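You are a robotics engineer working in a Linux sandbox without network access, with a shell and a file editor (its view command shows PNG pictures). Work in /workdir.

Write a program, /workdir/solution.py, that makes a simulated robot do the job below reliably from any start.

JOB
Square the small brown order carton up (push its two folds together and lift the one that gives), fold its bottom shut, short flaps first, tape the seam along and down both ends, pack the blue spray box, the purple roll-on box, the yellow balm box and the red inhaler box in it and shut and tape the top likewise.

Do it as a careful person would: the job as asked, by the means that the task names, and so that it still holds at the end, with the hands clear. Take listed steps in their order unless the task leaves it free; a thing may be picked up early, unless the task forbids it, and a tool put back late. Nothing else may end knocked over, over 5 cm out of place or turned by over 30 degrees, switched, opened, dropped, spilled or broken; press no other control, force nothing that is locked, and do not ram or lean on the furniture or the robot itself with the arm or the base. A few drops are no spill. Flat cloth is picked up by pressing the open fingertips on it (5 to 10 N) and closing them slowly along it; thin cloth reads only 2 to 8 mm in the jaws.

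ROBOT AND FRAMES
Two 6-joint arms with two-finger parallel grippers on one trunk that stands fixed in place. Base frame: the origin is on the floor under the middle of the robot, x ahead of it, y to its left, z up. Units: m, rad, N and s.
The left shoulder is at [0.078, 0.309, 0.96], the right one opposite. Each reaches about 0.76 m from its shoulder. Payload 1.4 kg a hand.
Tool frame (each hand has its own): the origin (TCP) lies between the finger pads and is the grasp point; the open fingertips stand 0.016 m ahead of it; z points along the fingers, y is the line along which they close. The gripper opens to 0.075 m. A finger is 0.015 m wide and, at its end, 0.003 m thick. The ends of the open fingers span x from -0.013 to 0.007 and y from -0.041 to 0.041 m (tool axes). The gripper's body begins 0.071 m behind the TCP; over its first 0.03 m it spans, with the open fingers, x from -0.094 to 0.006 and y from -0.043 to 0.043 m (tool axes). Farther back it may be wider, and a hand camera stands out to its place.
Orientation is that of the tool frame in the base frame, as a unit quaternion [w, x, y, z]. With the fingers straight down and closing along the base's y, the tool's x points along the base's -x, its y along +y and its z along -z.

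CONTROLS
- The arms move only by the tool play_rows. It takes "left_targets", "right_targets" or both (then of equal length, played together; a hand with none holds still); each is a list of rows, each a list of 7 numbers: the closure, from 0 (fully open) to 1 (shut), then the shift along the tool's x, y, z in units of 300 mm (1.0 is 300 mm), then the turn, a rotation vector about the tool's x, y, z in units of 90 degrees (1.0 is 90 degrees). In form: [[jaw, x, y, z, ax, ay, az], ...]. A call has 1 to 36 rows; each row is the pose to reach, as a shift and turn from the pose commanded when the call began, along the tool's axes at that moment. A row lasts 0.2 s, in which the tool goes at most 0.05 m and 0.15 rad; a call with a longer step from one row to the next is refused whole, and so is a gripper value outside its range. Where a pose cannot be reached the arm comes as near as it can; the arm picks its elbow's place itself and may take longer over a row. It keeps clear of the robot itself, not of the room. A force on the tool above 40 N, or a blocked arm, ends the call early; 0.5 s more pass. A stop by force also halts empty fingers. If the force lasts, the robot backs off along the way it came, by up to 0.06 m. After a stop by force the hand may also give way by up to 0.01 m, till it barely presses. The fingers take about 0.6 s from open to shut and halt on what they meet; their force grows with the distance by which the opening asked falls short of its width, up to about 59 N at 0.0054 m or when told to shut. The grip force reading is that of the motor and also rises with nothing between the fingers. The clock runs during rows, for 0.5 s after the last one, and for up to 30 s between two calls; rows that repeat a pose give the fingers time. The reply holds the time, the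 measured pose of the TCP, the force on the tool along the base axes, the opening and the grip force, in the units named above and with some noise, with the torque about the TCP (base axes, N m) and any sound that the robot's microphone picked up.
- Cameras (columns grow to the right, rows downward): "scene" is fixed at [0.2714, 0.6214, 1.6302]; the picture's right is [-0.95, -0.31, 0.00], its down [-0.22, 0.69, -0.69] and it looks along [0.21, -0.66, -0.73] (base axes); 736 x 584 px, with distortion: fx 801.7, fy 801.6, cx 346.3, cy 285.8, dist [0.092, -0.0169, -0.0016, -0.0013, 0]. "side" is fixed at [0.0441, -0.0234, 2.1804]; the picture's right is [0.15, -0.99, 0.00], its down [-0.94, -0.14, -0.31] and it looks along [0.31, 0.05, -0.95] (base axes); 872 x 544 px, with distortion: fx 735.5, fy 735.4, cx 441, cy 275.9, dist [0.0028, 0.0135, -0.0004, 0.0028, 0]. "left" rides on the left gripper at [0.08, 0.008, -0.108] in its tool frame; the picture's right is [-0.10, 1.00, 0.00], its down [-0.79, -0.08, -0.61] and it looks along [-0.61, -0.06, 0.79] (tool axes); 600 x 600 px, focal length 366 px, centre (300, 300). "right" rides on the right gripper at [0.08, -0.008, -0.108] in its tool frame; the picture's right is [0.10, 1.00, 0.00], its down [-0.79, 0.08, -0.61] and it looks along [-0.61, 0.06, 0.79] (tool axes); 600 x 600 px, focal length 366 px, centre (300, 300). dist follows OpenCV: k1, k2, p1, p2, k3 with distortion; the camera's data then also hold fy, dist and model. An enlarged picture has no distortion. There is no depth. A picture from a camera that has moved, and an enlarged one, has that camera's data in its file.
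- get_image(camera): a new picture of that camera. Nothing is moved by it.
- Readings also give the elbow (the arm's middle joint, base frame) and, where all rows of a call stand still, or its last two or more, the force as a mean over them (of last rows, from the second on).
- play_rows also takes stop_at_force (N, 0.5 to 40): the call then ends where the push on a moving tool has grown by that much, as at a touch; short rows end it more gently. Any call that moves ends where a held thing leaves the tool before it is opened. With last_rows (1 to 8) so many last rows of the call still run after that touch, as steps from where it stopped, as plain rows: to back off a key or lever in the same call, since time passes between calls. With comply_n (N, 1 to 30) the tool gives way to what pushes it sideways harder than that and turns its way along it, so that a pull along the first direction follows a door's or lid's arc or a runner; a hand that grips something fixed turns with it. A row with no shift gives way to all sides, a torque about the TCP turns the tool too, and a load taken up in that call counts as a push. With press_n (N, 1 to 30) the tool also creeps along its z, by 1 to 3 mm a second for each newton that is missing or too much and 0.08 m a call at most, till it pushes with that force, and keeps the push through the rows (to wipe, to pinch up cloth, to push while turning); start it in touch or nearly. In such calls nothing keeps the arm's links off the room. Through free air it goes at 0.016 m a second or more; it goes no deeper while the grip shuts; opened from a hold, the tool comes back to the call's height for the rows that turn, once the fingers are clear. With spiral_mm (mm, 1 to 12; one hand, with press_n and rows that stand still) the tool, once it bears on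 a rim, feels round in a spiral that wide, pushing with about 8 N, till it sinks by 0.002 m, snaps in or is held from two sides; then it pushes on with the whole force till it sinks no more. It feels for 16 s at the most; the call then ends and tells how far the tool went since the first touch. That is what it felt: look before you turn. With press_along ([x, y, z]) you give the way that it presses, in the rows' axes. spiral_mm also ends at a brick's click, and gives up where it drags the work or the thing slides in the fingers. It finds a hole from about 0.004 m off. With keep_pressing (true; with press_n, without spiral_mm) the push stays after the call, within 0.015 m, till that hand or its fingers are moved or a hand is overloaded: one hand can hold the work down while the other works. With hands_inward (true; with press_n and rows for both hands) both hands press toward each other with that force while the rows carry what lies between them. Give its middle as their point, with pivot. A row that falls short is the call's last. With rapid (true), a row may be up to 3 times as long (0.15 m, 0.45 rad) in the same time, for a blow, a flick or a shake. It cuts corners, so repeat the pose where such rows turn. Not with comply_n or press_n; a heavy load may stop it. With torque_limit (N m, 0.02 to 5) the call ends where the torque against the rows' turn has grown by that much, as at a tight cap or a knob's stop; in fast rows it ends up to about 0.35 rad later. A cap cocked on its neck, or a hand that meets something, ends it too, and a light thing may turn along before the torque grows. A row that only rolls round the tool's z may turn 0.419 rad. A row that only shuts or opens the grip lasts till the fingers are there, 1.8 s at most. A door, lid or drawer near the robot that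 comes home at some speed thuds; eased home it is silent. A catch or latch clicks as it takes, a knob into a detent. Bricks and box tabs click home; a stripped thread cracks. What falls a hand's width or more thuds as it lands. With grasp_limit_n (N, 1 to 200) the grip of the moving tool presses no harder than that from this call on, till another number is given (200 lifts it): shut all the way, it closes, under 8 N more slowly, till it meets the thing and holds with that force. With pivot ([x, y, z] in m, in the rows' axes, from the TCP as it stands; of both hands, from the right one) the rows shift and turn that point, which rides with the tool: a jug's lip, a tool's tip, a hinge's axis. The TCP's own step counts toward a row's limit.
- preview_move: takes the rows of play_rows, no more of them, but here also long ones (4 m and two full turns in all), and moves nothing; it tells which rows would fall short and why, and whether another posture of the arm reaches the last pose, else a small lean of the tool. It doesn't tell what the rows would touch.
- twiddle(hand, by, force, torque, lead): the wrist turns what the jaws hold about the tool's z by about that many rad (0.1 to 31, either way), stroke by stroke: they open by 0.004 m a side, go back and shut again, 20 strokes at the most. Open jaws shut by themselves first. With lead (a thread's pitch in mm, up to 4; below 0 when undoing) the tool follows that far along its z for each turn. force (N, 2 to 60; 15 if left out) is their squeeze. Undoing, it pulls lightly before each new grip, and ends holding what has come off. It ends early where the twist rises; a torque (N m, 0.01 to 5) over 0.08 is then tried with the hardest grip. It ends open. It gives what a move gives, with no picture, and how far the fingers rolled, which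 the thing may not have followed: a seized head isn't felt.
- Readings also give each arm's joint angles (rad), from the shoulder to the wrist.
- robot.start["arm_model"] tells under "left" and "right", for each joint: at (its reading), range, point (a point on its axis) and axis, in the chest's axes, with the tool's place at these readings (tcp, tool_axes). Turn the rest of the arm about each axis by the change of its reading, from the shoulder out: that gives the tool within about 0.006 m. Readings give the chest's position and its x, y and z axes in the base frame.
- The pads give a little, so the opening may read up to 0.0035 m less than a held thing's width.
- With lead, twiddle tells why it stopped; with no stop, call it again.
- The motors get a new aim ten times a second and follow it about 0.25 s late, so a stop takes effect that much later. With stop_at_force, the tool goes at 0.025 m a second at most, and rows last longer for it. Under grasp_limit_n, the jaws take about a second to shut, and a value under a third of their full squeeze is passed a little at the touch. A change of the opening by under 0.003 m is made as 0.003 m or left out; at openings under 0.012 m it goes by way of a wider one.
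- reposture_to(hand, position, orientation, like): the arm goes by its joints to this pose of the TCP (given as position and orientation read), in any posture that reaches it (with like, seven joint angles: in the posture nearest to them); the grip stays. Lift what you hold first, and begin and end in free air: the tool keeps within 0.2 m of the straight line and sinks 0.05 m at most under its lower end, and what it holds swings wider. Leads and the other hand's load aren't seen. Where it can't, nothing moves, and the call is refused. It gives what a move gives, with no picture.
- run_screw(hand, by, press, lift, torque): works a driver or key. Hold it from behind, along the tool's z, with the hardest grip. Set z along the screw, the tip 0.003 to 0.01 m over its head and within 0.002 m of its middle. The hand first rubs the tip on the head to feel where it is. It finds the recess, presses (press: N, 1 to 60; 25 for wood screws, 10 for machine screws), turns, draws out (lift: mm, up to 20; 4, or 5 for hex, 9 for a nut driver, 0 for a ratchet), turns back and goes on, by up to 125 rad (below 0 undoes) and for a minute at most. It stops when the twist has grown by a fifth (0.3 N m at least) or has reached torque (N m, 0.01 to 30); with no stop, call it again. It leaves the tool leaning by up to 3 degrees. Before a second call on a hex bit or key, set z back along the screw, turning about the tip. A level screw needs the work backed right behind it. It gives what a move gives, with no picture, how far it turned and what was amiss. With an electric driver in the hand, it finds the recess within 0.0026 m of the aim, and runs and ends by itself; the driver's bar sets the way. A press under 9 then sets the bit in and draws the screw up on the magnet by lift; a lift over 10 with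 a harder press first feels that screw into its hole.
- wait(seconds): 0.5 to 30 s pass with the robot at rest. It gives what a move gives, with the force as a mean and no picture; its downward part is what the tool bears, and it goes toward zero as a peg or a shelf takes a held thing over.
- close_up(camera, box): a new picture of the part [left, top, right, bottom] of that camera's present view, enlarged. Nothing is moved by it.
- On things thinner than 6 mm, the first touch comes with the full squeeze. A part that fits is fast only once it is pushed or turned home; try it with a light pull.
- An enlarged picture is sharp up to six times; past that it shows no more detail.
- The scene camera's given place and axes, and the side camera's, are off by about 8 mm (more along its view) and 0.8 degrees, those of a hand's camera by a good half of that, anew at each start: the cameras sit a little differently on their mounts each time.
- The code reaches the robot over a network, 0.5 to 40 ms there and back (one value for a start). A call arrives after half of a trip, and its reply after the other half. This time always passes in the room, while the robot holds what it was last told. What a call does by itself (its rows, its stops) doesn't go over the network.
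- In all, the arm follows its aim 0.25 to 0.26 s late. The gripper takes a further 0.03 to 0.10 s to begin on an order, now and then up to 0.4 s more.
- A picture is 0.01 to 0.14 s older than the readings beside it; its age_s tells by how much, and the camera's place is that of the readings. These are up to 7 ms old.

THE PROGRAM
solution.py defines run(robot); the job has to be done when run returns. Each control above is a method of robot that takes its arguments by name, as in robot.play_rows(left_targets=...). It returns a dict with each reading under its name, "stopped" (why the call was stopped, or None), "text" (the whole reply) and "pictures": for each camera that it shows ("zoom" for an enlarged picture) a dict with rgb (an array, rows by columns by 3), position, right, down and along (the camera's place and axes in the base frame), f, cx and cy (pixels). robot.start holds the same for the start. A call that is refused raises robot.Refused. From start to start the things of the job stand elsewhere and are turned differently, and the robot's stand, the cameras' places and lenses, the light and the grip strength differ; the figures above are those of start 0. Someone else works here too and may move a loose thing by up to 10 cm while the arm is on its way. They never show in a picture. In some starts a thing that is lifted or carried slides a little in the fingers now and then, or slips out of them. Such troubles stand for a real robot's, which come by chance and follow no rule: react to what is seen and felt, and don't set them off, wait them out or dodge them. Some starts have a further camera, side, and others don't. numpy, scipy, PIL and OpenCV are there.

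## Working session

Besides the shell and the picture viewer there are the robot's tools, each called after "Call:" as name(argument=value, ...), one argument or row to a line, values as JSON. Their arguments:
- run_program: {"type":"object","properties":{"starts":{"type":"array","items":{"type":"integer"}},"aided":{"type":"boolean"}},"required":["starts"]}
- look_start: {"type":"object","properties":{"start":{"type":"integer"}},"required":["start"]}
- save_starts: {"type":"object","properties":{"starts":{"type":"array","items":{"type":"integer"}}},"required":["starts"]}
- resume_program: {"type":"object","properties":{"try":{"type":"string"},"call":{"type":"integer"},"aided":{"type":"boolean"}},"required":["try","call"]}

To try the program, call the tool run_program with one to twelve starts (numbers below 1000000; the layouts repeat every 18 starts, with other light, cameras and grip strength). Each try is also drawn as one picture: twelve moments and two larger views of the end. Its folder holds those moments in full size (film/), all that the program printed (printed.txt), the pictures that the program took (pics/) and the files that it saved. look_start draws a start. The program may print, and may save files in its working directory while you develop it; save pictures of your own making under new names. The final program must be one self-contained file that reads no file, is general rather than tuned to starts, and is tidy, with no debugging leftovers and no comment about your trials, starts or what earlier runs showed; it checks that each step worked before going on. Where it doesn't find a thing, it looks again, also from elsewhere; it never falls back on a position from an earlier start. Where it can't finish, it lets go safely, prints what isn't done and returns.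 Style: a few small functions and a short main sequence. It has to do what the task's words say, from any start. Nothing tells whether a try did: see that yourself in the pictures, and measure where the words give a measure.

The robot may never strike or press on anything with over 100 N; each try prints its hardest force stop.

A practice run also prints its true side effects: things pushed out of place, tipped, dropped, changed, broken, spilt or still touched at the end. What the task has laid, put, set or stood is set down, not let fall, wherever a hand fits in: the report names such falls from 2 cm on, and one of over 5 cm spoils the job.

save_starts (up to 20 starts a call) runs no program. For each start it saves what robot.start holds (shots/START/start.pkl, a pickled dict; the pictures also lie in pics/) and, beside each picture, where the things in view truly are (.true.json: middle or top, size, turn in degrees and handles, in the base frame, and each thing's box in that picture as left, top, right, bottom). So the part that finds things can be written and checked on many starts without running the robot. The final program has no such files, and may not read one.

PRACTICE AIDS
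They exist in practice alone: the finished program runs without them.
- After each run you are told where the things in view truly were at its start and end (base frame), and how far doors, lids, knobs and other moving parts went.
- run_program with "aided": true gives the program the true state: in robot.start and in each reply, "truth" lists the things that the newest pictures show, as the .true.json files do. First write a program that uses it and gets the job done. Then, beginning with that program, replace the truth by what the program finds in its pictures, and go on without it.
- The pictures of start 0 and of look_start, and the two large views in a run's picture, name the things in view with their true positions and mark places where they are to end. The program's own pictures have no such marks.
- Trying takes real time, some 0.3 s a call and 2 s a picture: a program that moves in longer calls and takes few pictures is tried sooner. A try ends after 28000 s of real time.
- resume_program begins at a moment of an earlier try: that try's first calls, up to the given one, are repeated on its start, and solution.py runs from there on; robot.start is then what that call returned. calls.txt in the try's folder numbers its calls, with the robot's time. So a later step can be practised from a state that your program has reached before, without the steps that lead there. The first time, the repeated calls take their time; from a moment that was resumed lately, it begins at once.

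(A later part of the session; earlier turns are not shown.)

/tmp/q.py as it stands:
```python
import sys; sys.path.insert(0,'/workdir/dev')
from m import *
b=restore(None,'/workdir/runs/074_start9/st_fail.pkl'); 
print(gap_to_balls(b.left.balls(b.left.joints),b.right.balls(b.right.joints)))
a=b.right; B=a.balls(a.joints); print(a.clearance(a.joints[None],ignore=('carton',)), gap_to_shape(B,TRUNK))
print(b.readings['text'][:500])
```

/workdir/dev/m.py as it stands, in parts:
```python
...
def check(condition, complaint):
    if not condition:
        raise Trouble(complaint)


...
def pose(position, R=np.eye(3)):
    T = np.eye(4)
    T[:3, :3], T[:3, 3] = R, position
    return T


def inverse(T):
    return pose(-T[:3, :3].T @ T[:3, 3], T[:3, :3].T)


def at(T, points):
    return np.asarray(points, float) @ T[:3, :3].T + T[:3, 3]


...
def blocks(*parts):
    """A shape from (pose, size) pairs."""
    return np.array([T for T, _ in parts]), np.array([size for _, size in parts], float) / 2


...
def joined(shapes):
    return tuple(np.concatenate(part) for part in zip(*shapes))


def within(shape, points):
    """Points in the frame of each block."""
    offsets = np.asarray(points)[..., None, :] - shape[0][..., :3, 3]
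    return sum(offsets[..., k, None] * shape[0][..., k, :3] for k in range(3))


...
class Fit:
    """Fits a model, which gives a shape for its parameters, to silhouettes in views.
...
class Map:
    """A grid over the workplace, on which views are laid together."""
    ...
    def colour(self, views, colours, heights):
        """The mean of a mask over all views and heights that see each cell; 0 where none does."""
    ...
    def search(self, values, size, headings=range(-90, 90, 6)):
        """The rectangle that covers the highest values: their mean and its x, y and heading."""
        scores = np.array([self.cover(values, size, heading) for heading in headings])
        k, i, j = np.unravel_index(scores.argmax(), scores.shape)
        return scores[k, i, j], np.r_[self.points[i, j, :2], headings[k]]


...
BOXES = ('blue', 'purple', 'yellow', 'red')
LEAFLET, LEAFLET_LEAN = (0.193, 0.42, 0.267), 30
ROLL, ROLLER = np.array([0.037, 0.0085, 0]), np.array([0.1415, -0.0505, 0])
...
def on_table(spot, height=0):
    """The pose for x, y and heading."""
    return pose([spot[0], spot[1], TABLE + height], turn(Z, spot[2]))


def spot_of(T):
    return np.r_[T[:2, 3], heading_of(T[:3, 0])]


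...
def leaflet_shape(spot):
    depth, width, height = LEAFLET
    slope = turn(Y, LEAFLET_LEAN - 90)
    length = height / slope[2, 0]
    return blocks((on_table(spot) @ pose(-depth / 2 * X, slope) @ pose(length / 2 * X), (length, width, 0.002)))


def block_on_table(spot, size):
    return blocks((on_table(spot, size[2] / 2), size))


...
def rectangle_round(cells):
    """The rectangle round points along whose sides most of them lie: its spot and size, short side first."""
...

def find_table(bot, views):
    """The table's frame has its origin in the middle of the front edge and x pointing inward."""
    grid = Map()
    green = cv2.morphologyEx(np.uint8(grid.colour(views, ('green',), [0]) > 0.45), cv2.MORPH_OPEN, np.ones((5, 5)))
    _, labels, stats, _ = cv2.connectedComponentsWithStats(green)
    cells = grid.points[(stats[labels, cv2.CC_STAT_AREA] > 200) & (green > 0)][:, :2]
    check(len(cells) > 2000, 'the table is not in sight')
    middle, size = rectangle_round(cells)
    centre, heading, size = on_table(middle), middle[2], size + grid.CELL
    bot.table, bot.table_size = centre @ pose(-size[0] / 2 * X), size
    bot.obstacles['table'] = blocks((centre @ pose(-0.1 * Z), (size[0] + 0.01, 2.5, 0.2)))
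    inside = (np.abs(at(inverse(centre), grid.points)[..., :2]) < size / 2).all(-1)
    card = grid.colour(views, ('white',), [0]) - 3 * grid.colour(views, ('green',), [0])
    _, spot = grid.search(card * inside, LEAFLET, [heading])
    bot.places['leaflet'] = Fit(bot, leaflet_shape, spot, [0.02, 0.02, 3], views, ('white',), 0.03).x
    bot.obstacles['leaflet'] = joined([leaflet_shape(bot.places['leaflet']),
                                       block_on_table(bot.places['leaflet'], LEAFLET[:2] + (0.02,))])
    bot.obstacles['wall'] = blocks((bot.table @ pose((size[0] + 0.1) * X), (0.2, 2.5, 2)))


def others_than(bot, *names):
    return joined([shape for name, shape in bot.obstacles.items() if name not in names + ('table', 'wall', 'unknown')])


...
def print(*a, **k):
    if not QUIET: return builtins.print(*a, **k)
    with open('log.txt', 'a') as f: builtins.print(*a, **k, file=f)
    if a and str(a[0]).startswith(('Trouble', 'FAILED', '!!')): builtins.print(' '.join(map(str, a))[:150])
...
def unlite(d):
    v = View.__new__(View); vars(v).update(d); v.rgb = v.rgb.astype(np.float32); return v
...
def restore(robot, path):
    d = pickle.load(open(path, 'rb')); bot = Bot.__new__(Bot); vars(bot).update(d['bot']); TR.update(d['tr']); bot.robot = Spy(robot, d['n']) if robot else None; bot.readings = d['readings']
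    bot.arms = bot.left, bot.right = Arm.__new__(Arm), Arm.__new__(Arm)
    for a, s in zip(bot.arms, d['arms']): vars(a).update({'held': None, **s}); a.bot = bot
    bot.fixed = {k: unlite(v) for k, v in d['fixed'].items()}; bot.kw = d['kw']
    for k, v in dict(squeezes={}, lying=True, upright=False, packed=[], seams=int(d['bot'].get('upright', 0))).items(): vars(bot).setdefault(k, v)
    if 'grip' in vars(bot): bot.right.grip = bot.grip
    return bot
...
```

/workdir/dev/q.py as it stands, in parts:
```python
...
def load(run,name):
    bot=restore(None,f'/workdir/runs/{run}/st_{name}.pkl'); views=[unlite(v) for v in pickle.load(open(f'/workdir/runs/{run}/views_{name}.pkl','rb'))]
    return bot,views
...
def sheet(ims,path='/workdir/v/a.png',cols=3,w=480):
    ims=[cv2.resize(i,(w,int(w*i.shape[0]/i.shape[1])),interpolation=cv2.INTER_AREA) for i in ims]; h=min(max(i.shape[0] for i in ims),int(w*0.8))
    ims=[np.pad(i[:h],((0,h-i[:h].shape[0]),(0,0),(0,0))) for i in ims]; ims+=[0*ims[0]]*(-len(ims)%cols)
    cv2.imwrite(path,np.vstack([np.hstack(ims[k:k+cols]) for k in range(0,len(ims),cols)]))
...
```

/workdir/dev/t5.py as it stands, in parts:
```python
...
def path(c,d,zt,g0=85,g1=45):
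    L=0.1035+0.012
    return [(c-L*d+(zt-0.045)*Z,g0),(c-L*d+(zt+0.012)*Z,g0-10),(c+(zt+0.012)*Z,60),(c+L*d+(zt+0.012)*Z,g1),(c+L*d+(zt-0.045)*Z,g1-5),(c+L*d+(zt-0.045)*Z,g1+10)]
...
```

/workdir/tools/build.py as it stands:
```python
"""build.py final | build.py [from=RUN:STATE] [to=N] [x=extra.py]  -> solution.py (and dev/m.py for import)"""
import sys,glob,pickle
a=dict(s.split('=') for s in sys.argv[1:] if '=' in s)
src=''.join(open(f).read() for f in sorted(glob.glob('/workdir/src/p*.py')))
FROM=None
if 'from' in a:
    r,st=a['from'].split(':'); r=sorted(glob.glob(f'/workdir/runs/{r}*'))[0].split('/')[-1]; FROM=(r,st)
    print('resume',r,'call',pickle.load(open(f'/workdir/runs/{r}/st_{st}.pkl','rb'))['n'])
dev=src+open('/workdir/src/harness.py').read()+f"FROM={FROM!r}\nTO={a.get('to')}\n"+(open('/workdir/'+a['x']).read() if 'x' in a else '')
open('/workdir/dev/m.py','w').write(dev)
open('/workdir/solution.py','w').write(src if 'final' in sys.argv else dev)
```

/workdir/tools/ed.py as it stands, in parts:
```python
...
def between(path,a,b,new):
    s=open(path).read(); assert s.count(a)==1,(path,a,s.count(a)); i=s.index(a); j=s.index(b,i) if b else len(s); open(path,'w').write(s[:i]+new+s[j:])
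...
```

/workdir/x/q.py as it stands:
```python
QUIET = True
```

```bash
cd /workdir && sed -n 283,383p src/p4_things.py; grep -n "class Map" -A 45 src/p3_vision.py
```

```text
def find_gun(bot, views, near=None):
    fits = [Fit(bot, lambda s: gun_shape(on_table(s, GUN_LEVEL)), spot, [0.02, 0.02, 10], views, ('orange', 'red'), 0.015)
            for spot in gun_candidates(views, near)]
    fits = [fit for fit in fits if fit.support > 30 and fit.quality > 0.6 and (fit.doubt < [0.003, 0.003, 2]).all()]
    check(fits, 'the tape gun is not clearly seen')
    spot = max(fits, key=lambda fit: fit.support * fit.quality).x
    bot.places['gun'], bot.obstacles['gun'] = spot, gun_bulk(on_table(spot, GUN_LEVEL))


def search_gun(bot, views, near=None):
    """Finds the tape gun in the views, or else in new ones."""
    for slopes in ((45, 85), (30, 60)):
        with contextlib.suppress(Trouble):
            return find_gun(bot, views, near)
        target = at(bot.table, [0.2, 0.15 - bot.table_size[1] / 2, 0]) if near is None else on_table(near)[:3, 3]
        views = [look_at(bot.right, target, distances=(0.3, 0.5), slopes=slopes)] + bot.look_fixed()
    find_gun(bot, views)


def box_candidates(bot, colour, views):
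    """Rough spots where the views show a box of this colour on the table, standing or flat."""
    grid = Map()
    x, y, _ = np.moveaxis(at(inverse(bot.table), grid.points), -1, 0)
    allowed = (x > -0.04) & (x < bot.table_size[0]) & (np.abs(y) < bot.table_size[1] / 2 + 0.04)
    allowed &= gap_to_shape(np.insert(grid.points + (TABLE + GUN_LEVEL) * Z, 3, 0, -1)[:, :, None], bot.obstacles['gun']) > 0.01
    for flat in (False, True):
        size = box_size(flat)
        heights = size[2] * np.array([0.2, 0.5, 0.9])
        values = (grid.colour(views, (colour,), heights) - grid.colour(views, ('green',), heights)) * allowed
        score, spot = grid.search(values, size)
        if score > 0.15:
            yield spot, flat


def fit_box(bot, colour, spot, flat, views, reach):
    return Fit(bot, lambda s: box_shape(s, flat), spot, [reach, reach, 800 * reach], views, (colour, 'white'), reach,
               others_than(bot, colour))


def accept_box(bot, colour, fit, flat, least):
    if fit.quality > least and fit.support > 40 and (fit.doubt < [0.003, 0.003, 2]).all():
        put_box(bot, colour, fit.x, flat)
        if fit.quality > 0.6:
            fit.teach()
        return True


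def find_box(bot, colour, views):
    """Whether the views show the box clearly anywhere on the table."""
    fits = [(fit_box(bot, colour, spot, flat, views, 0.018), flat) for spot, flat in box_candidates(bot, colour, views)]
    return fits and accept_box(bot, colour, *max(fits, key=lambda found: found[0].quality), 0.45)


def put_box(bot, colour, spot, flat):
    bot.places[colour], bot.flat[colour], bot.obstacles[colour] = spot, flat, box_shape(spot, flat)


def look_round(bot, target, slopes):
    """Two close views of target by the nearer arm, which keeps above all boxes, and the fixed views."""
    arm = min(bot.arms, key=lambda a: np.linalg.norm(a.shoulder - target))
    with supposing(bot, unknown=bot.obstacles.get('unknown', blocks((bot.table, (2, 2, 0.18))))):
        views = [look_at(arm, target, distances=(0.25, 0.45), slopes=slopes)]
        views.append(look_at(arm, target, views[0], distances=(0.25, 0.45), slopes=slopes))
        rest(*bot.arms)
    return views + bot.look_fixed()


def search_box(bot, colour, views):
    """Finds a box in the views, or else in new ones."""
    for slopes in ((45, 85), (30, 60), (65, 88), None):
        if find_box(bot, colour, views):
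            return
        check(slopes, 'the %s box is not to be found' % colour)
        spots = [spot for spot, _ in box_candidates(bot, colour, views)] + [bot.places.get(colour, [0.45, 0.1])]
        views = look_round(bot, np.r_[spots[0][:2], TABLE + 0.03], slopes)


def track_box(bot, colour, *arms):
    """Looks at a box where it should be, and farther afield if it is not there."""
    spot, flat = bot.places[colour], bot.flat[colour]
    views = [bot.look(arm) for arm in arms] + bot.look_fixed(on_table(spot, 0.03)[:3, 3])
    if not accept_box(bot, colour, fit_box(bot, colour, spot, flat, views, 0.012), flat, 0.55):
        search_box(bot, colour, views)


def survey(bot):
    """Finds the table, the leaflet, the tape gun and the boxes."""
    carton, views = on_table(bot.places['carton']), bot.look_fixed()
    for arm in bot.arms:
        target = np.r_[0.9 * bot.places['carton'][0], carton[1, 3] - 0.33 * arm.side, TABLE]
        for q in varied(viewpoints(arm, target, (0.33, 0.45), (45, 85)), arm.aim, 3 - arm.side):
            arm.travel(arm.tool(q))
            views.append(bot.look(arm))
        rest(arm)
    find_table(bot, views)
    search_gun(bot, views)
    for colour in [colour for colour in BOXES if not find_box(bot, colour, views)]:
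        search_box(bot, colour, views)
    del bot.obstacles['unknown']


206:class Map:
207-    """A grid over the workplace, on which views are laid together."""
208-
209-    CELL = 0.005
210-
211-    def __init__(self, middle=(0.42, -0.1), radius=(0.56, 0.85)):
212-        x, y = (np.arange(m - r, m + r, self.CELL) for m, r in zip(middle, radius))
213-        self.points = np.stack(np.meshgrid(x, y, [0.0], indexing='ij'), -1)[:, :, 0]
214-
215-    def colour(self, views, colours, heights):
216-        """The mean of a mask over all views and heights that see each cell; 0 where none does."""
217-        total = seen = 0
218-        for view, height in itertools.product(views, heights):
219-            points = self.points + (TABLE + height) * Z
220-            shown = view.shows(points[::2, ::2]).repeat(2, 0).repeat(2, 1)[:len(points), :points.shape[1]]
221-            total = total + shown * view.sample(view.mask(*colours), view.project(points))
222-            seen = seen + shown
223-        return total / (seen + 0.3)
224-
225-    def cover(self, values, size, heading):
226-        """The mean of values over a rectangle, for each place of its middle."""
227-        count = int(np.hypot(*size[:2]) / 2 / self.CELL) + 1
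228-        cells = (np.indices((2 * count + 1,) * 2).transpose(1, 2, 0) - count) * self.CELL
229-        beyond = np.abs(cells @ turn(Z, heading)[:2, :2]) - np.array(size[:2]) / 2
230-        kernel = ramp(beyond.max(-1), self.CELL / 2, -self.CELL / 2)
231-        return cv2.filter2D(values.astype(np.float32), -1, kernel / kernel.sum(), borderType=cv2.BORDER_CONSTANT)
232-
233-    def search(self, values, size, headings=range(-90, 90, 6)):
234-        """The rectangle that covers the highest values: their mean and its x, y and heading."""
235-        scores = np.array([self.cover(values, size, heading) for heading in headings])
236-        k, i, j = np.unravel_index(scores.argmax(), scores.shape)
237-        return scores[k, i, j], np.r_[self.points[i, j, :2], headings[k]]
238-
239-
240-def locate(views, colours, size, grid=None, headings=range(-90, 90, 6)):
241-    """Roughly where a block of this colour and size stands on the table."""
242-    grid = grid or Map()
243-    heights = size[2] * (np.array([0.2, 0.5, 0.9]) if size[2] > 0.02 else np.ones(1))
244-    values = grid.colour(views, colours, heights) - grid.colour(views, ('green',), heights)
245-    return grid.search(values, size, headings)
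246-
247-
```

```bash
cd /workdir && ls runs/*/views_survey.pkl | wc -l && cat > dev/tab.py <<'EOF'
from q import *
import glob,os
ims=[]
for f in sorted(glob.glob('/workdir/runs/1[012]*/views_survey.pkl')):
    run=f.split('/')[-2]
    if not os.path.exists(f'/workdir/runs/{run}/st_2.pkl'): continue
    try:
        bot=restore(None,f'/workdir/runs/{run}/st_2.pkl'); views=[unlite(v) for v in pickle.load(open(f,'rb'))]
    except Exception as e: print(run,'skip',e); continue
    grid=Map()
    green = cv2.morphologyEx(np.uint8(grid.colour(views, ('green',), [0]) > 0.45), cv2.MORPH_OPEN, np.ones((5, 5)))
    n,labels,stats,cen=cv2.connectedComponentsWithStats(green)
    print(run,len(views),bot.table_size.round(3),[(int(stats[k,4]),(grid.points[int(cen[k][1]),int(cen[k][0]),:2]).round(2).tolist()) for k in range(1,n) if stats[k,4]>100])
    im=np.dstack([green*255]*3)[::-1,::-1].copy(); cv2.putText(im,run,(3,14),0,0.45,(0,0,255),1); ims.append(im)
sheet(ims[-24:],cols=6,w=240)
EOF
cd dev && python3 tab.py
```

```text
57
103_start0 8 [0.52  0.975] [(9280, [0.63, -0.33]), (266, [0.66, 0.24])]
103_start13 8 [0.525 0.99 ] [(6145, [0.61, -0.54]), (1697, [0.39, -0.0]), (412, [0.62, -0.12]), (213, [0.62, 0.14]), (315, [0.77, -0.77])]
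103_start16 8 [0.52  0.985] [(155, [0.01, -0.85]), (8185, [0.56, -0.4]), (1368, [0.32, 0.07]), (523, [0.54, 0.22])]
103_start2 8 [0.52 0.98] [(1038, [0.3, 0.16]), (7655, [0.48, -0.43]), (476, [0.51, 0.21])]
103_start5 8 [0.525 0.98 ] [(6898, [0.53, -0.42]), (597, [0.25, -0.17]), (2486, [0.38, 0.17])]
103_start8 8 [0.521 0.988] [(5316, [0.31, -0.54]), (2099, [0.49, -0.02]), (215, [0.53, 0.16])]
109_start1 8 [0.52 0.98] [(8852, [0.59, -0.43]), (860, [0.46, 0.19])]
109_start13 8 [0.515 0.985] [(1652, [0.39, -0.0]), (6591, [0.63, -0.56]), (538, [0.61, -0.12]), (205, [0.61, 0.11])]
109_start2 8 [0.52 0.98] [(7496, [0.48, -0.43]), (1099, [0.3, 0.15]), (561, [0.5, 0.22])]
109_start4 8 [0.52 0.98] [(9484, [0.57, -0.28]), (461, [0.62, 0.26])]
109_start5 8 [0.525 0.99 ] [(7465, [0.5, -0.39]), (2425, [0.38, 0.17])]
109_start6 8 [0.515 0.98 ] [(9947, [0.58, -0.23])]
109_start7 8 [0.52 0.98] [(6269, [0.54, -0.49]), (2814, [0.32, 0.01]), (611, [0.49, 0.21])]
109_start8 8 [0.525 0.988] [(5085, [0.33, -0.54]), (2158, [0.49, -0.02]), (202, [0.52, 0.16])]
115_start0 8 [0.525 0.985] [(9548, [0.64, -0.32]), (391, [0.64, 0.23])]
115_start1 8 [0.52 0.98] [(7705, [0.59, -0.49]), (949, [0.47, 0.19]), (874, [0.59, -0.04])]
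115_start13 8 [0.525 0.985] [(6076, [0.61, -0.54]), (1691, [0.39, -0.01]), (402, [0.62, -0.12]), (157, [0.62, 0.16]), (344, [0.75, -0.77])]
115_start16 8 [0.52 0.98] [(8317, [0.56, -0.4]), (1346, [0.32, 0.07]), (517, [0.54, 0.22])]
115_start2 8 [0.52  0.985] [(7554, [0.48, -0.44]), (1094, [0.31, 0.16]), (631, [0.49, 0.22])]
115_start4 8 [0.52 0.98] [(9527, [0.57, -0.28]), (446, [0.61, 0.26])]
116_start0 8 [0.52  0.975] [(9427, [0.64, -0.32]), (162, [0.65, 0.25])]
116_start13 8 [0.525 0.99 ] [(6508, [0.63, -0.56]), (1676, [0.39, -0.01]), (417, [0.62, -0.13]), (339, [0.62, 0.13])]
116_start2 8 [0.52 0.98] [(7639, [0.48, -0.43]), (1087, [0.31, 0.16]), (609, [0.49, 0.22])]
116_start4 8 [0.52 0.98] [(9557, [0.56, -0.27]), (368, [0.59, 0.02])]
116_start5 8 [0.52 0.98] [(7279, [0.5, -0.39]), (2477, [0.38, 0.17])]
116_start6 8 [0.52 0.98] [(10245, [0.58, -0.23])]
120_start10 8 [0.865 1.17 ] [(446, [0.03, -0.74]), (9164, [0.57, -0.29]), (724, [0.59, 0.26])]
120_start11 8 [0.52  0.985] [(7630, [0.57, -0.47]), (227, [0.33, -0.12]), (1462, [0.42, 0.14])]
120_start3 8 [0.877 1.131] [(409, [-0.05, -0.78]), (6483, [0.54, -0.4]), (3001, [0.37, 0.08])]
120_start7 8 [0.515 0.98 ] [(6052, [0.53, -0.49]), (2804, [0.33, 0.01]), (529, [0.47, 0.24]), (111, [0.53, 0.12])]
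120_start8 8 [0.525 0.988] [(5088, [0.33, -0.54]), (2167, [0.49, -0.02]), (188, [0.52, 0.17])]
120_start9 8 [0.52 0.98] [(8574, [0.45, -0.45]), (913, [0.48, 0.07])]
```

View /workdir/v/a.png

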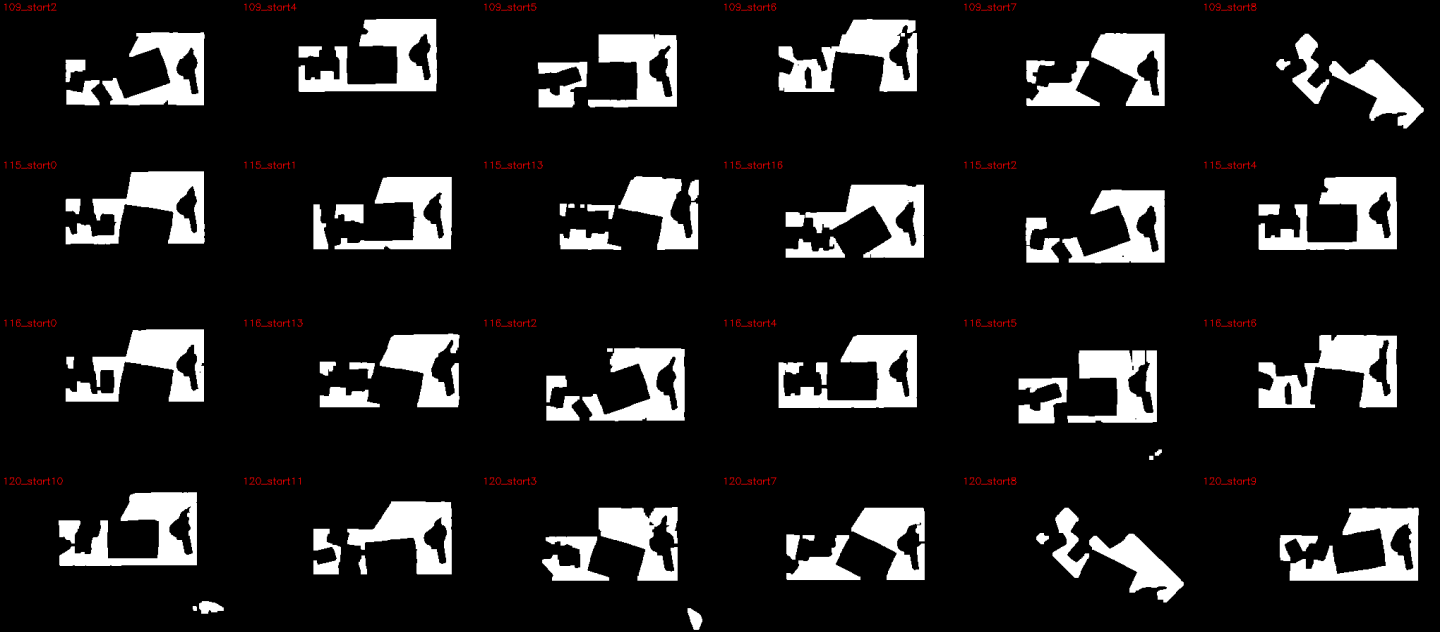

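```bash
cd /workdir && python3 - <<'EOF'
import sys; sys.path.insert(0,'tools'); from ed import *
between(p4,"def find_table(bot, views):","def others_than(",'''def within(grid, spot, size):
    return (np.abs(at(inverse(on_table(spot)), grid.points)[..., :2]) < np.array(size) / 2).all(-1)


def find_table(bot, views):
    """The table's frame has its origin in the middle of the front edge and x pointing inward."""
    grid = Map()
    green = cv2.morphologyEx(np.uint8(grid.colour(views, ('green',), [0]) > 0.45), cv2.MORPH_OPEN, np.ones((5, 5)))
    score, rough = grid.search(green, TABLE_TOP, range(-90, 90, 2))
    check(score > 0.15, 'the table is not in sight')
    middle, size = rectangle_round(grid.points[(green > 0) & within(grid, rough, TABLE_TOP + 0.04)][:, :2])
    check(np.abs(size - TABLE_TOP).max() < 0.05, 'the edges of the table are not clearly seen')
    bot.table = on_table(middle) @ pose(-TABLE_TOP[0] / 2 * X)
    bot.obstacles['table'] = blocks((on_table(middle, -0.1), (TABLE_TOP[0] + 0.01, 2.5, 0.2)))
    card = grid.colour(views, ('white',), [0]) - 3 * grid.colour(views, ('green',), [0])
    _, spot = grid.search(card * within(grid, middle, TABLE_TOP), LEAFLET, [middle[2]])
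    bot.places['leaflet'] = Fit(bot, leaflet_shape, spot, [0.02, 0.02, 3], views, ('white',), 0.03).x
    bot.obstacles['leaflet'] = joined([leaflet_shape(bot.places['leaflet']),
                                       block_on_table(bot.places['leaflet'], LEAFLET[:2] + (0.02,))])
    bot.obstacles['wall'] = blocks((bot.table @ pose((TABLE_TOP[0] + 0.1) * X), (0.2, 2.5, 2)))


''')
sub(p4,"LEAFLET, LEAFLET_LEAN =","TABLE_TOP = np.array([0.52, 0.98])\nLEAFLET, LEAFLET_LEAN =")
EOF
grep -n "table_size" src/*.py tools/*.py x/*.py | cut -c1-220
```

```text
src/harness.py:101:    keep_views('survey', 8); print('  table', spot_of(bot.table), bot.table_size); truth_errors(bot)
src/p4_things.py:300:        target = at(bot.table, [0.2, 0.15 - bot.table_size[1] / 2, 0]) if near is None else on_table(near)[:3, 3]
src/p4_things.py:309:    allowed = (x > -0.04) & (x < bot.table_size[0]) & (np.abs(y) < bot.table_size[1] / 2 + 0.04)
src/p5_boxes.py:26:    middle = at(inverse(bot.table), frames[..., :3, 3])[..., :2] - [bot.table_size[0] / 2, 0]
src/p5_boxes.py:27:    return gap, (bot.table_size / 2 - np.abs(middle)).min(-1)
tools/dry.py:34:        bot.table=on_table([0.325+lay.OFF[n][0],-0.165+lay.OFF[n][1],0]) if n in lay.OFF else on_table([0.183,-0.135,-45]); bot.table_size=size=np.array([0.52,0.985])
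```

```bash
cd /workdir && grep -n "table" src/p2_arm.py | head; python3 - <<'EOF'
import sys; sys.path.insert(0,'tools'); from ed import *
sub(H,"spot_of(bot.table), bot.table_size)","spot_of(bot.table))")
sub(p4,"0.15 - bot.table_size[1] / 2","0.15 - TABLE_TOP[1] / 2")
sub(p4,'''    x, y, _ = np.moveaxis(at(inverse(bot.table), grid.points), -1, 0)
    allowed = (x > -0.04) & (x < bot.table_size[0]) & (np.abs(y) < bot.table_size[1] / 2 + 0.04)
''','''    allowed = within(grid, spot_of(bot.table @ pose((TABLE_TOP[0] / 2 - 0.02) * X)), TABLE_TOP + [0.04, 0.08])
''')
sub(p5,"[bot.table_size[0] / 2, 0]","[TABLE_TOP[0] / 2, 0]")
sub(p5,"(bot.table_size / 2 -","(TABLE_TOP / 2 -")
EOF
sed -i 's/; bot.table_size=size=np.array(\[0.52,0.985\])/; size=np.array([0.52,0.98])/' tools/dry.py; grep -n "table_size" src/*.py tools/*.py
python3 tools/build.py >/dev/null && cat > dev/tab.py <<'EOF'
from q import *
import glob,os,time
for f in sorted(glob.glob('/workdir/runs/1[012]*/views_survey.pkl')):
    run=f.split('/')[-2]
    if not os.path.exists(f'/workdir/runs/{run}/st_2.pkl'): continue
    bot=restore(None,f'/workdir/runs/{run}/st_2.pkl'); views=[unlite(v) for v in pickle.load(open(f,'rb'))]
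    old=spot_of(bot.table); ol=bot.places['leaflet'].copy(); t=time.time()
    try: find_table(bot,views)
    except Trouble as e: print(run,e); continue
    print(run,((spot_of(bot.table)-old)*[1000,1000,1]).round(1),((bot.places['leaflet']-ol)*[1000,1000,1]).round(1),round(time.time()-t,1))
EOF
cd dev && python3 tab.py
```

```text
Traceback (most recent call last):
  File "/workdir/dev/tab.py", line 8, in <module>
    try: find_table(bot,views)
         ~~~~~~~~~~^^^^^^^^^^^
  File "/workdir/dev/m.py", line 1092, in find_table
    bot.places['leaflet'] = Fit(bot, leaflet_shape, spot, [0.02, 0.02, 3], views, ('white',), 0.03).x
                            ~~~^^^^^^^^^^^^^^^^^^^^^^^^^^^^^^^^^^^^^^^^^^^^^^^^^^^^^^^^^^^^^^^^^^^^
  File "/workdir/dev/m.py", line 2771, in _fi2
    def _fi2(s, *a, **k): _fi(s, *a, **k); FITS.append((round(s.quality, 2), s.support, *(np.r_[s.doubt, 0, 0, 0][:3] * [1000, 1000, 1]).round(1).tolist())); del FITS[:-2]
                          ~~~^^^^^^^^^^^^
  File "/workdir/dev/m.py", line 748, in __init__
    self.match(x, width, colours, others)
    ~~~~~~~~~~^^^^^^^^^^^^^^^^^^^^^^^^^^^
  File "/workdir/dev/m.py", line 770, in match
    block, local, pixels, outward = outline(shape, view, place, others)
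                                    ~~~~~~~^^^^^^^^^^^^^^^^^^^^^^^^^^^^
  File "/workdir/dev/m.py", line 698, in outline
    keep = np.isinf(first_hit(shape, eye, rays + 0.0002 * normals))
                    ~~~~~~~~~^^^^^^^^^^^^^^^^^^^^^^^^^^^^^^^^^^^^^
  File "/workdir/dev/m.py", line 680, in first_hit
    start = within(shape, origin)
TypeError: within() missing 1 required positional argument: 'size'
```

```bash
cd /workdir && cat src/p8_tape.py
```

```text
# ---------------------------------------------------------------------------- the tape gun

GUN_MIDDLE, GUN_PLAN = np.array([0.025, -0.005, 0]), (0.31, 0.125)
GUN_BALLS = np.concatenate([[np.r_[ROLL + 0.028 * way(angle), 0.03] for angle in range(0, 360, 60)],
                            chain([-0.14, -0.017, 0, 0.019], [-0.03, -0.017, 0, 0.019], 5),
                            chain([0.128, -0.037, -0.011, 0.018], [0.128, -0.037, 0.011, 0.018], 2)])
GUN_LOAD, GUN_JAWS = (GUN_BALLS, GUN_MIDDLE, 4), 0.045


def gun_grip(heading, lean, along=-0.06):
    return pose([along, HANDLE[1], -0.006], facing(heading, 90 - lean))


WORK_GRIP = gun_grip(180, 0)
SHIFT_GRIPS = [gun_grip(0, lean, along) for lean, along in ((22, -0.06), (32, -0.06), (42, -0.06), (50, -0.06), (16, -0.053))]


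def best_gun_grip(bot, grips, *spots):
    """The first of the grips that serves well at all spots, if any does."""
    options = np.array([on_table(spot, GUN_LEVEL + lift) for spot in spots for lift in (0, 0.05)]) @ np.array(grips)[:, None]
    scores = bot.right.rate(options, ignore=('gun',), opening=GUN_JAWS)
    return next((grip for grip, score in zip(grips, scores) if score > 0.004), None)


def track_gun(bot, *arms):
    spot = bot.places['gun']
    search_gun(bot, [bot.look(arm) for arm in arms] + bot.look_fixed(on_table(spot, GUN_LEVEL)[:3, 3], 0.25), spot)


def holds_gun(bot):
    return abs(bot.right.reading('opening') - 0.024) < 0.008


def pick_gun(bot, grip):
    """Grips and lifts the tape gun; false if it is not where it was."""
    right, start = bot.right, bot.places['gun']
    hover(right, on_table(start, GUN_LEVEL) @ grip, GUN_JAWS)
    track_gun(bot, right)
    if not near_spot(bot.places['gun'], start, 0.012, 5):
        return False
    T = on_table(bot.places['gun'], GUN_LEVEL) @ grip
    right.move(right.raised(T, 0.045))
    right.settle()
    right.move(T, step=0.008)
    right.settle(rounds=2)
    right.set_jaws(0, grasp_limit_n=200)
    check(holds_gun(bot), 'the tape gun was not gripped')
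    del bot.obstacles['gun']
    right.held = 'gun'
    right.bear(grip, *GUN_LOAD)
    right.move(shifted(T, 0.01 * Z), step=0.004)
    right.move(right.raised(T, 0.05), right.raised(T, 0.11), step=0.015)
    return True


def lay_gun_down(bot, spot):
    right, T = bot.right, on_table(spot, GUN_LEVEL) @ bot.right.grip
    right.travel(right.raised(T, 0.11))
    right.move(right.raised(T, 0.05), shifted(T, 0.015 * Z), step=0.012)
    right.settle(rounds=1)
    right.move(T, step=0.003)
    let_go(right, GUN_JAWS)
    bot.places['gun'], bot.obstacles['gun'] = spot, gun_bulk(on_table(spot, GUN_LEVEL))
    right.move(right.raised(T, 0.045), right.raised(T, 0.09), step=0.015)
    track_gun(bot, right)


def parking_spots(bot):
    """Where the gun is out of the way and the wrist can turn far enough for the working grip."""
    spots = np.array([spot_of(pose(bot.right.shoulder + r * way(azimuth), turn(Z, azimuth + swing)) @ pose(-WORK_GRIP[:3, 3]))
                      for r in np.arange(0.26, 0.45, 0.03) for azimuth in range(-105, -15, 4) for swing in (73, 80, 90)])
    gap, inside = footing(bot, spots, GUN_PLAN, ('gun',))
    apart = np.linalg.norm((spots - work_spot(bot))[:, :2], axis=1)
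    return spots[np.argsort(-np.minimum(gap, 0.04) - 5 * np.minimum(inside - 0.1, 0) - 0.1 * np.minimum(apart, 0.36))][:40]


def shift_gun(bot, goals):
    """Carries the gun to the first goal that one grip will do for."""
    grips = ((goal, best_gun_grip(bot, SHIFT_GRIPS, bot.places['gun'], goal)) for goal in goals)
    goal, grip = next((found for found in grips if found[1] is not None), (None, None))
    check(grip is not None, 'there is no way to move the tape gun')
    if pick_gun(bot, grip):
        bot.places.setdefault('home', bot.places['gun'])
        lay_gun_down(bot, goal)


def take_gun(bot):
    for _ in range(5):
        if best_gun_grip(bot, [WORK_GRIP], bot.places['gun']) is None:
            shift_gun(bot, (spot for spot in parking_spots(bot) if best_gun_grip(bot, [WORK_GRIP], spot) is not None))
        elif pick_gun(bot, WORK_GRIP):
            bot.places.setdefault('home', bot.places['gun'])
            return
    raise Trouble('the tape gun could not be taken')


def return_gun(bot):
    for _ in range(4):
        if near_spot(bot.places['gun'], bot.places['home'], 0.02, 10):
            return
        shift_gun(bot, [bot.places['home'] + [0, 0, swing] for swing in (0, -5, 5)])
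    raise Trouble('the tape gun is not back in its place')


# ---------------------------------------------------------------------------- taping

END, CREST = LONG / 2 + CARD + 0.012, TOP + CARD / 2 + 0.012    # where the roller's middle runs
TAPE_END = TOP - 0.047


def gun_pose(x, z, tilt):
    """The gun in the carton's frame, with its roller at x and z and its handle tilt above level."""
    R = np.column_stack([-X, Z, Y]) @ turn(Z, -tilt)
    return pose([x, 0, z] - R @ ROLLER, R)


def gauge_gun(bot):
    check(holds_gun(bot), 'the tape gun has slipped out of the fingers')
    bot.right.bear(gauge(bot.right, gun_shape(np.eye(4)), ('orange', 'red'), bot.left), *GUN_LOAD)


def roll(bot, K, x, z, tilt, force, bearing=None, counter=None, **how):
    """Takes the roller to x and z, where it pushes with force, and tells by how much it misses that place.

    Its place is corrected except along bearing, if that is given. The left hand may push with counter.
    """
    pushes = {bot.right: (K[:3, :3] @ force, at(inverse(bot.right.grip), ROLLER))}
    if counter is not None:
        pushes[bot.left] = (K[:3, :3] @ counter, TIP)
    bot.move({arm: [K @ gun_pose(x, z, tilt) @ bot.right.grip] * (arm is bot.right) for arm in pushes}, pushes=pushes,
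             **{'step': 0.005, 'angle': 2, **how})
    if bearing is not None:
        bot.right.settle(ignore=[K[:3, :3] @ bearing], rounds=3, tolerance=0.004)
    return at(inverse(K) @ bot.right.place, bot.right.push[1]) - [x, 0, z]


def roll_on_seam(bot, K, *stops):
    for x, tilt in stops:
        check(roll(bot, K, x, CREST, tilt, [1.5, 0, -10], Z)[2] > -0.016, 'the roller is not on the seam')


def hold_far_flap(bot, K):
    """The left fingertips steady the carton beside the tape's way."""
    left = bot.left
    tools = [facing(heading, pitch, spin) for heading in (150, 142, 135, 128, 120)
             for pitch, spin in ((50, 0), (50, -60), (45, -90), (35, -90))]
    choices = list(itertools.product((0.01, 0.025, 0.04, 0.055, -0.02), (-0.052, -0.06), [R for R in tools if takes_hold(-R[2])]))
    holds = [K @ tip_at([x, y, TOP + CARD / 2], R, meeting_point(-R[2])) for x, y, R in choices]
    way_on = joined([gun_bulk(K @ gun_pose(*place)) for place in ((0, CREST, 78), (0.085, CREST, 42), (END, TOP, 40), (END, TAPE_END, 38))])
    crowding = np.maximum(0.07 - gap_to_shape(left.balls(left.solve(holds)[0])[:, :16], way_on), 0)
    costs = 0.2 * crowding + [0.03 * abs(x) + 0.1 * abs(y) + 0.005 * R[2, 2] for x, y, R in choices]
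    with supposing(bot, gun=way_on):
        above, hold = left.choose([[shifted(T, 0.025 * Z), T] for T in holds], costs, ignore=('carton',), opening=0)
    left.travel(above, 0)
    left.move(shifted(hold, 0.008 * Z), step=0.008)
    left.settle(rounds=2)
    left.press(-12 * Z, hold, step=0.004)


def tape_near_half(bot):
    """Runs the roller up the right end and to the middle of the seam, while the left hand holds the flaps."""
    bot.right.travel(standing_pose(bot) @ gun_pose(-END - 0.035, CREST + 0.02, 83) @ bot.right.grip)
    track_carton(bot, bot.left, loose=3)
    K = standing_pose(bot)
    gauge_gun(bot)
    roll(bot, K, -END - 0.012, TAPE_END, 83, 0 * X, 0 * X, step=0.012)
    roll(bot, K, -END, TAPE_END, 83, [7, 0, 0], X, [-3.5, 0, -14])
    roll(bot, K, -END, TOP - 0.01, 83, [7, 0, 1.5], X)
    roll(bot, K, -END, TOP - 0.004, 83, [2, 0, 1.5], None, [-1, 0, -12])
    roll(bot, K, -END + 0.004, CREST + 0.002, 83, [1, 0, 1.5], X)
    roll(bot, K, -0.088, CREST + 0.002, 82, [1.5, 0, 0], 0 * X)
    roll_on_seam(bot, K, (-0.086, 82), (-0.05, 82), (-0.018, 82))


def tape_far_half(bot):
    """Runs the roller on along the seam and down the left end, and pulls the tape off."""
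    K = standing_pose(bot)
    bot.left.press(0 * Z)
    bot.left.move_by(K[:3, :3] @ [0.03, 0, 0.03], step=0.01)
    hold_far_flap(bot, K)
    roll_on_seam(bot, K, (0.025, 65), (0.06, 51), (0.086, 40))
    with contextlib.suppress(Trouble):
        track_carton(bot, *bot.arms, loose=3)
        K = standing_pose(bot)
    roll(bot, K, 0.094, CREST, 38, [1.5, 0, -3], Z)
    roll(bot, K, END + 0.005, CREST - 0.002, 37, [1.5, 0, 0], Z)
    roll(bot, K, END + 0.004, TOP - 0.01, 37, [0, 0, -1.5], 0 * X)
    roll(bot, K, END, TOP - 0.012, 37, [-6, 0, -1.5], X, [3.5, 0, -14])
    roll(bot, K, END, TAPE_END, 36, [-6, 0, -1.5], X)
    roll(bot, K, END, TAPE_END, 36, 0 * X, None, [0, 0, -12])
    roll(bot, K, END + 0.04, TAPE_END, 42, 0 * X)
    bot.left.press(0 * Z)
    bot.move({arm: [arm.raised(arm.goal, 0.06)] for arm in bot.arms}, step=0.012)
    rest(bot.left)


def tape_contrast(view, T):
    """How much stronger the colour is at a frame on the carton than beside it, if the view shows that."""
    points = at(T, np.array(list(itertools.product((-0.004, 0, 0.004), (-0.05, -0.04, -0.01, 0, 0.01, 0.04, 0.05), [0]))))
    if not view.shows(points).all() or unit(view.place[:3, 3] - T[:3, 3]) @ T[:3, 2] < 0.25:
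        return -1
    rgb = view.sample(view.rgb, view.project(points)).reshape(3, 7, 3)
    saturation = 1 - rgb.min(-1) / (rgb.max(-1) + 1)
    return np.median(saturation[:, 2:5]) - np.median(saturation[:, [0, 1, 5, 6]])


def check_tape(bot):
    """Makes sure that tape lies all along the seam and down both ends."""
    patches = [pose([x, 0, TOP + CARD / 2]) for x in np.linspace(-0.088, 0.088, 7)]
    patches += [pose([side * (LONG / 2 + CARD), 0, TOP - drop], turn(Y, 90 * side)) for side in (-1, 1) for drop in (0.015, 0.035)]
    best, last = np.full(len(patches), -1.0), dict.fromkeys(bot.arms)
    for _ in range(3):
        for arm in bot.arms:
            heading = bot.places['carton'][2] + 90 - 90 * arm.side
            last[arm] = look_at(arm, at(standing_pose(bot), [-0.07 * arm.side, 0, TOP]), last[arm], distances=(0.22, 0.45),
                                slopes=(22, 55), headings=(heading - 50, heading + 50))
        views = list(last.values()) + bot.look_fixed(at(standing_pose(bot), TOP * Z), 0.25)
        check(accept_carton(bot, fit_carton(bot, bot.places['carton'], [90] * 4, views, 0.015, 2)), 'the flaps are not shut')
        best = np.max([best] + [[tape_contrast(view, standing_pose(bot) @ T) for T in patches] for view in views], 0)
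        if best.min() > 0.06:
            return
    raise Trouble('the tape does not lie all along the seam and down both ends')


def shut_and_tape(bot):
    stand_up(bot)
    fold_flaps(bot)
    take_gun(bot)
    tape_near_half(bot)
    tape_far_half(bot)
    lay_gun_down(bot, bot.places['gun'])
    check_tape(bot)
    bot.seams += 1
```

```bash
cd /workdir && sed -i 's/def within(grid, spot, size)/def cells_in(grid, spot, size)/; s/within(grid, /cells_in(grid, /g' src/p4_things.py && python3 tools/build.py >/dev/null && grep -hoE "^(def|class) [A-Za-z_0-9]+" src/p*.py | sort | uniq -d; cd dev && python3 tab.py
```

```text
103_start0 [-2.5  0.   0. ] [-0.1  0.8 -0. ] 5.7
103_start13 [2.5 0.  0. ] [1.  0.3 0. ] 3.3
103_start16 [0. 0. 0.] [0.  0.2 0.1] 2.9
103_start2 [0. 0. 0.] [0.5 0.8 0.1] 2.8
103_start5 [2.5 0.  0. ] [0.2 0.5 0. ] 2.8
103_start8 [1.7 0.8 0. ] [ 0.1 -0.   0. ] 3.2
109_start1 [0. 0. 0.] [-0.1  0.1 -0. ] 4.7
109_start13 [-2.5  0.   0. ] [5.7 1.4 0.4] 3.3
109_start2 [ 0.  -2.5  0. ] [0.1 0.2 0.1] 3.8
109_start4 [0. 0. 0.] [-0.   0.3  0. ] 4.8
109_start5 [0.  2.5 0. ] [-0.3  0.3 -0. ] 2.8
109_start6 [ 0.  -2.5  0. ] [1.  0.7 0. ] 2.7
109_start7 [0. 0. 0.] [ 0.9  0.1 -0. ] 4.2
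109_start8 [ 1.7 -1.7  0. ] [ 0.1 -0.6 -0.2] 2.9
115_start0 [0. 0. 0.] [ 0.1  1.1 -0.1] 3.3
115_start1 [2.5 0.  0. ] [ 1.  -0.2 -0.1] 3.6
115_start13 [2.5 0.  0. ] [ 1.5 -0.5  0. ] 5.1
115_start16 [0. 0. 0.] [0.2 0.2 0. ] 4.6
115_start2 [-2.5  0.   0. ] [-0.   0.3  0.1] 2.8
115_start4 [0. 0. 0.] [-0.6  0.4 -0. ] 3.0
116_start0 [-2.5  2.5  0. ] [-0.1  1.7 -0. ] 3.0
116_start13 [2.5 0.  0. ] [ 1.  -0.3 -0. ] 2.8
116_start2 [-2.5  0.   0. ] [-0.4  0.8  0.1] 2.9
116_start4 [0. 0. 0.] [ 0.1  1.2 -0.1] 3.1
116_start5 [0. 0. 0.] [0.  0.5 0. ] 3.5
116_start6 [0. 0. 0.] [1.4 1.7 0. ] 2.9
120_start10 [342.5  95.    0. ] [511.2 439.7   2.9] 3.3
120_start11 [ 0.  -2.5  0. ] [ 0.4 -0.5 -0. ] 2.9
120_start3 [357.1  90.   -0.5] [507.9 703.1  -4.9] 3.3
120_start7 [-2.5  0.   0. ] [ 0.6 -0.   0. ] 2.9
120_start8 [ 1.7 -1.7  0. ] [ 0.1 -0.6 -0.2] 2.7
120_start9 [0.  2.5 0. ] [ 0.4  0.8 -0.1] 2.9
```

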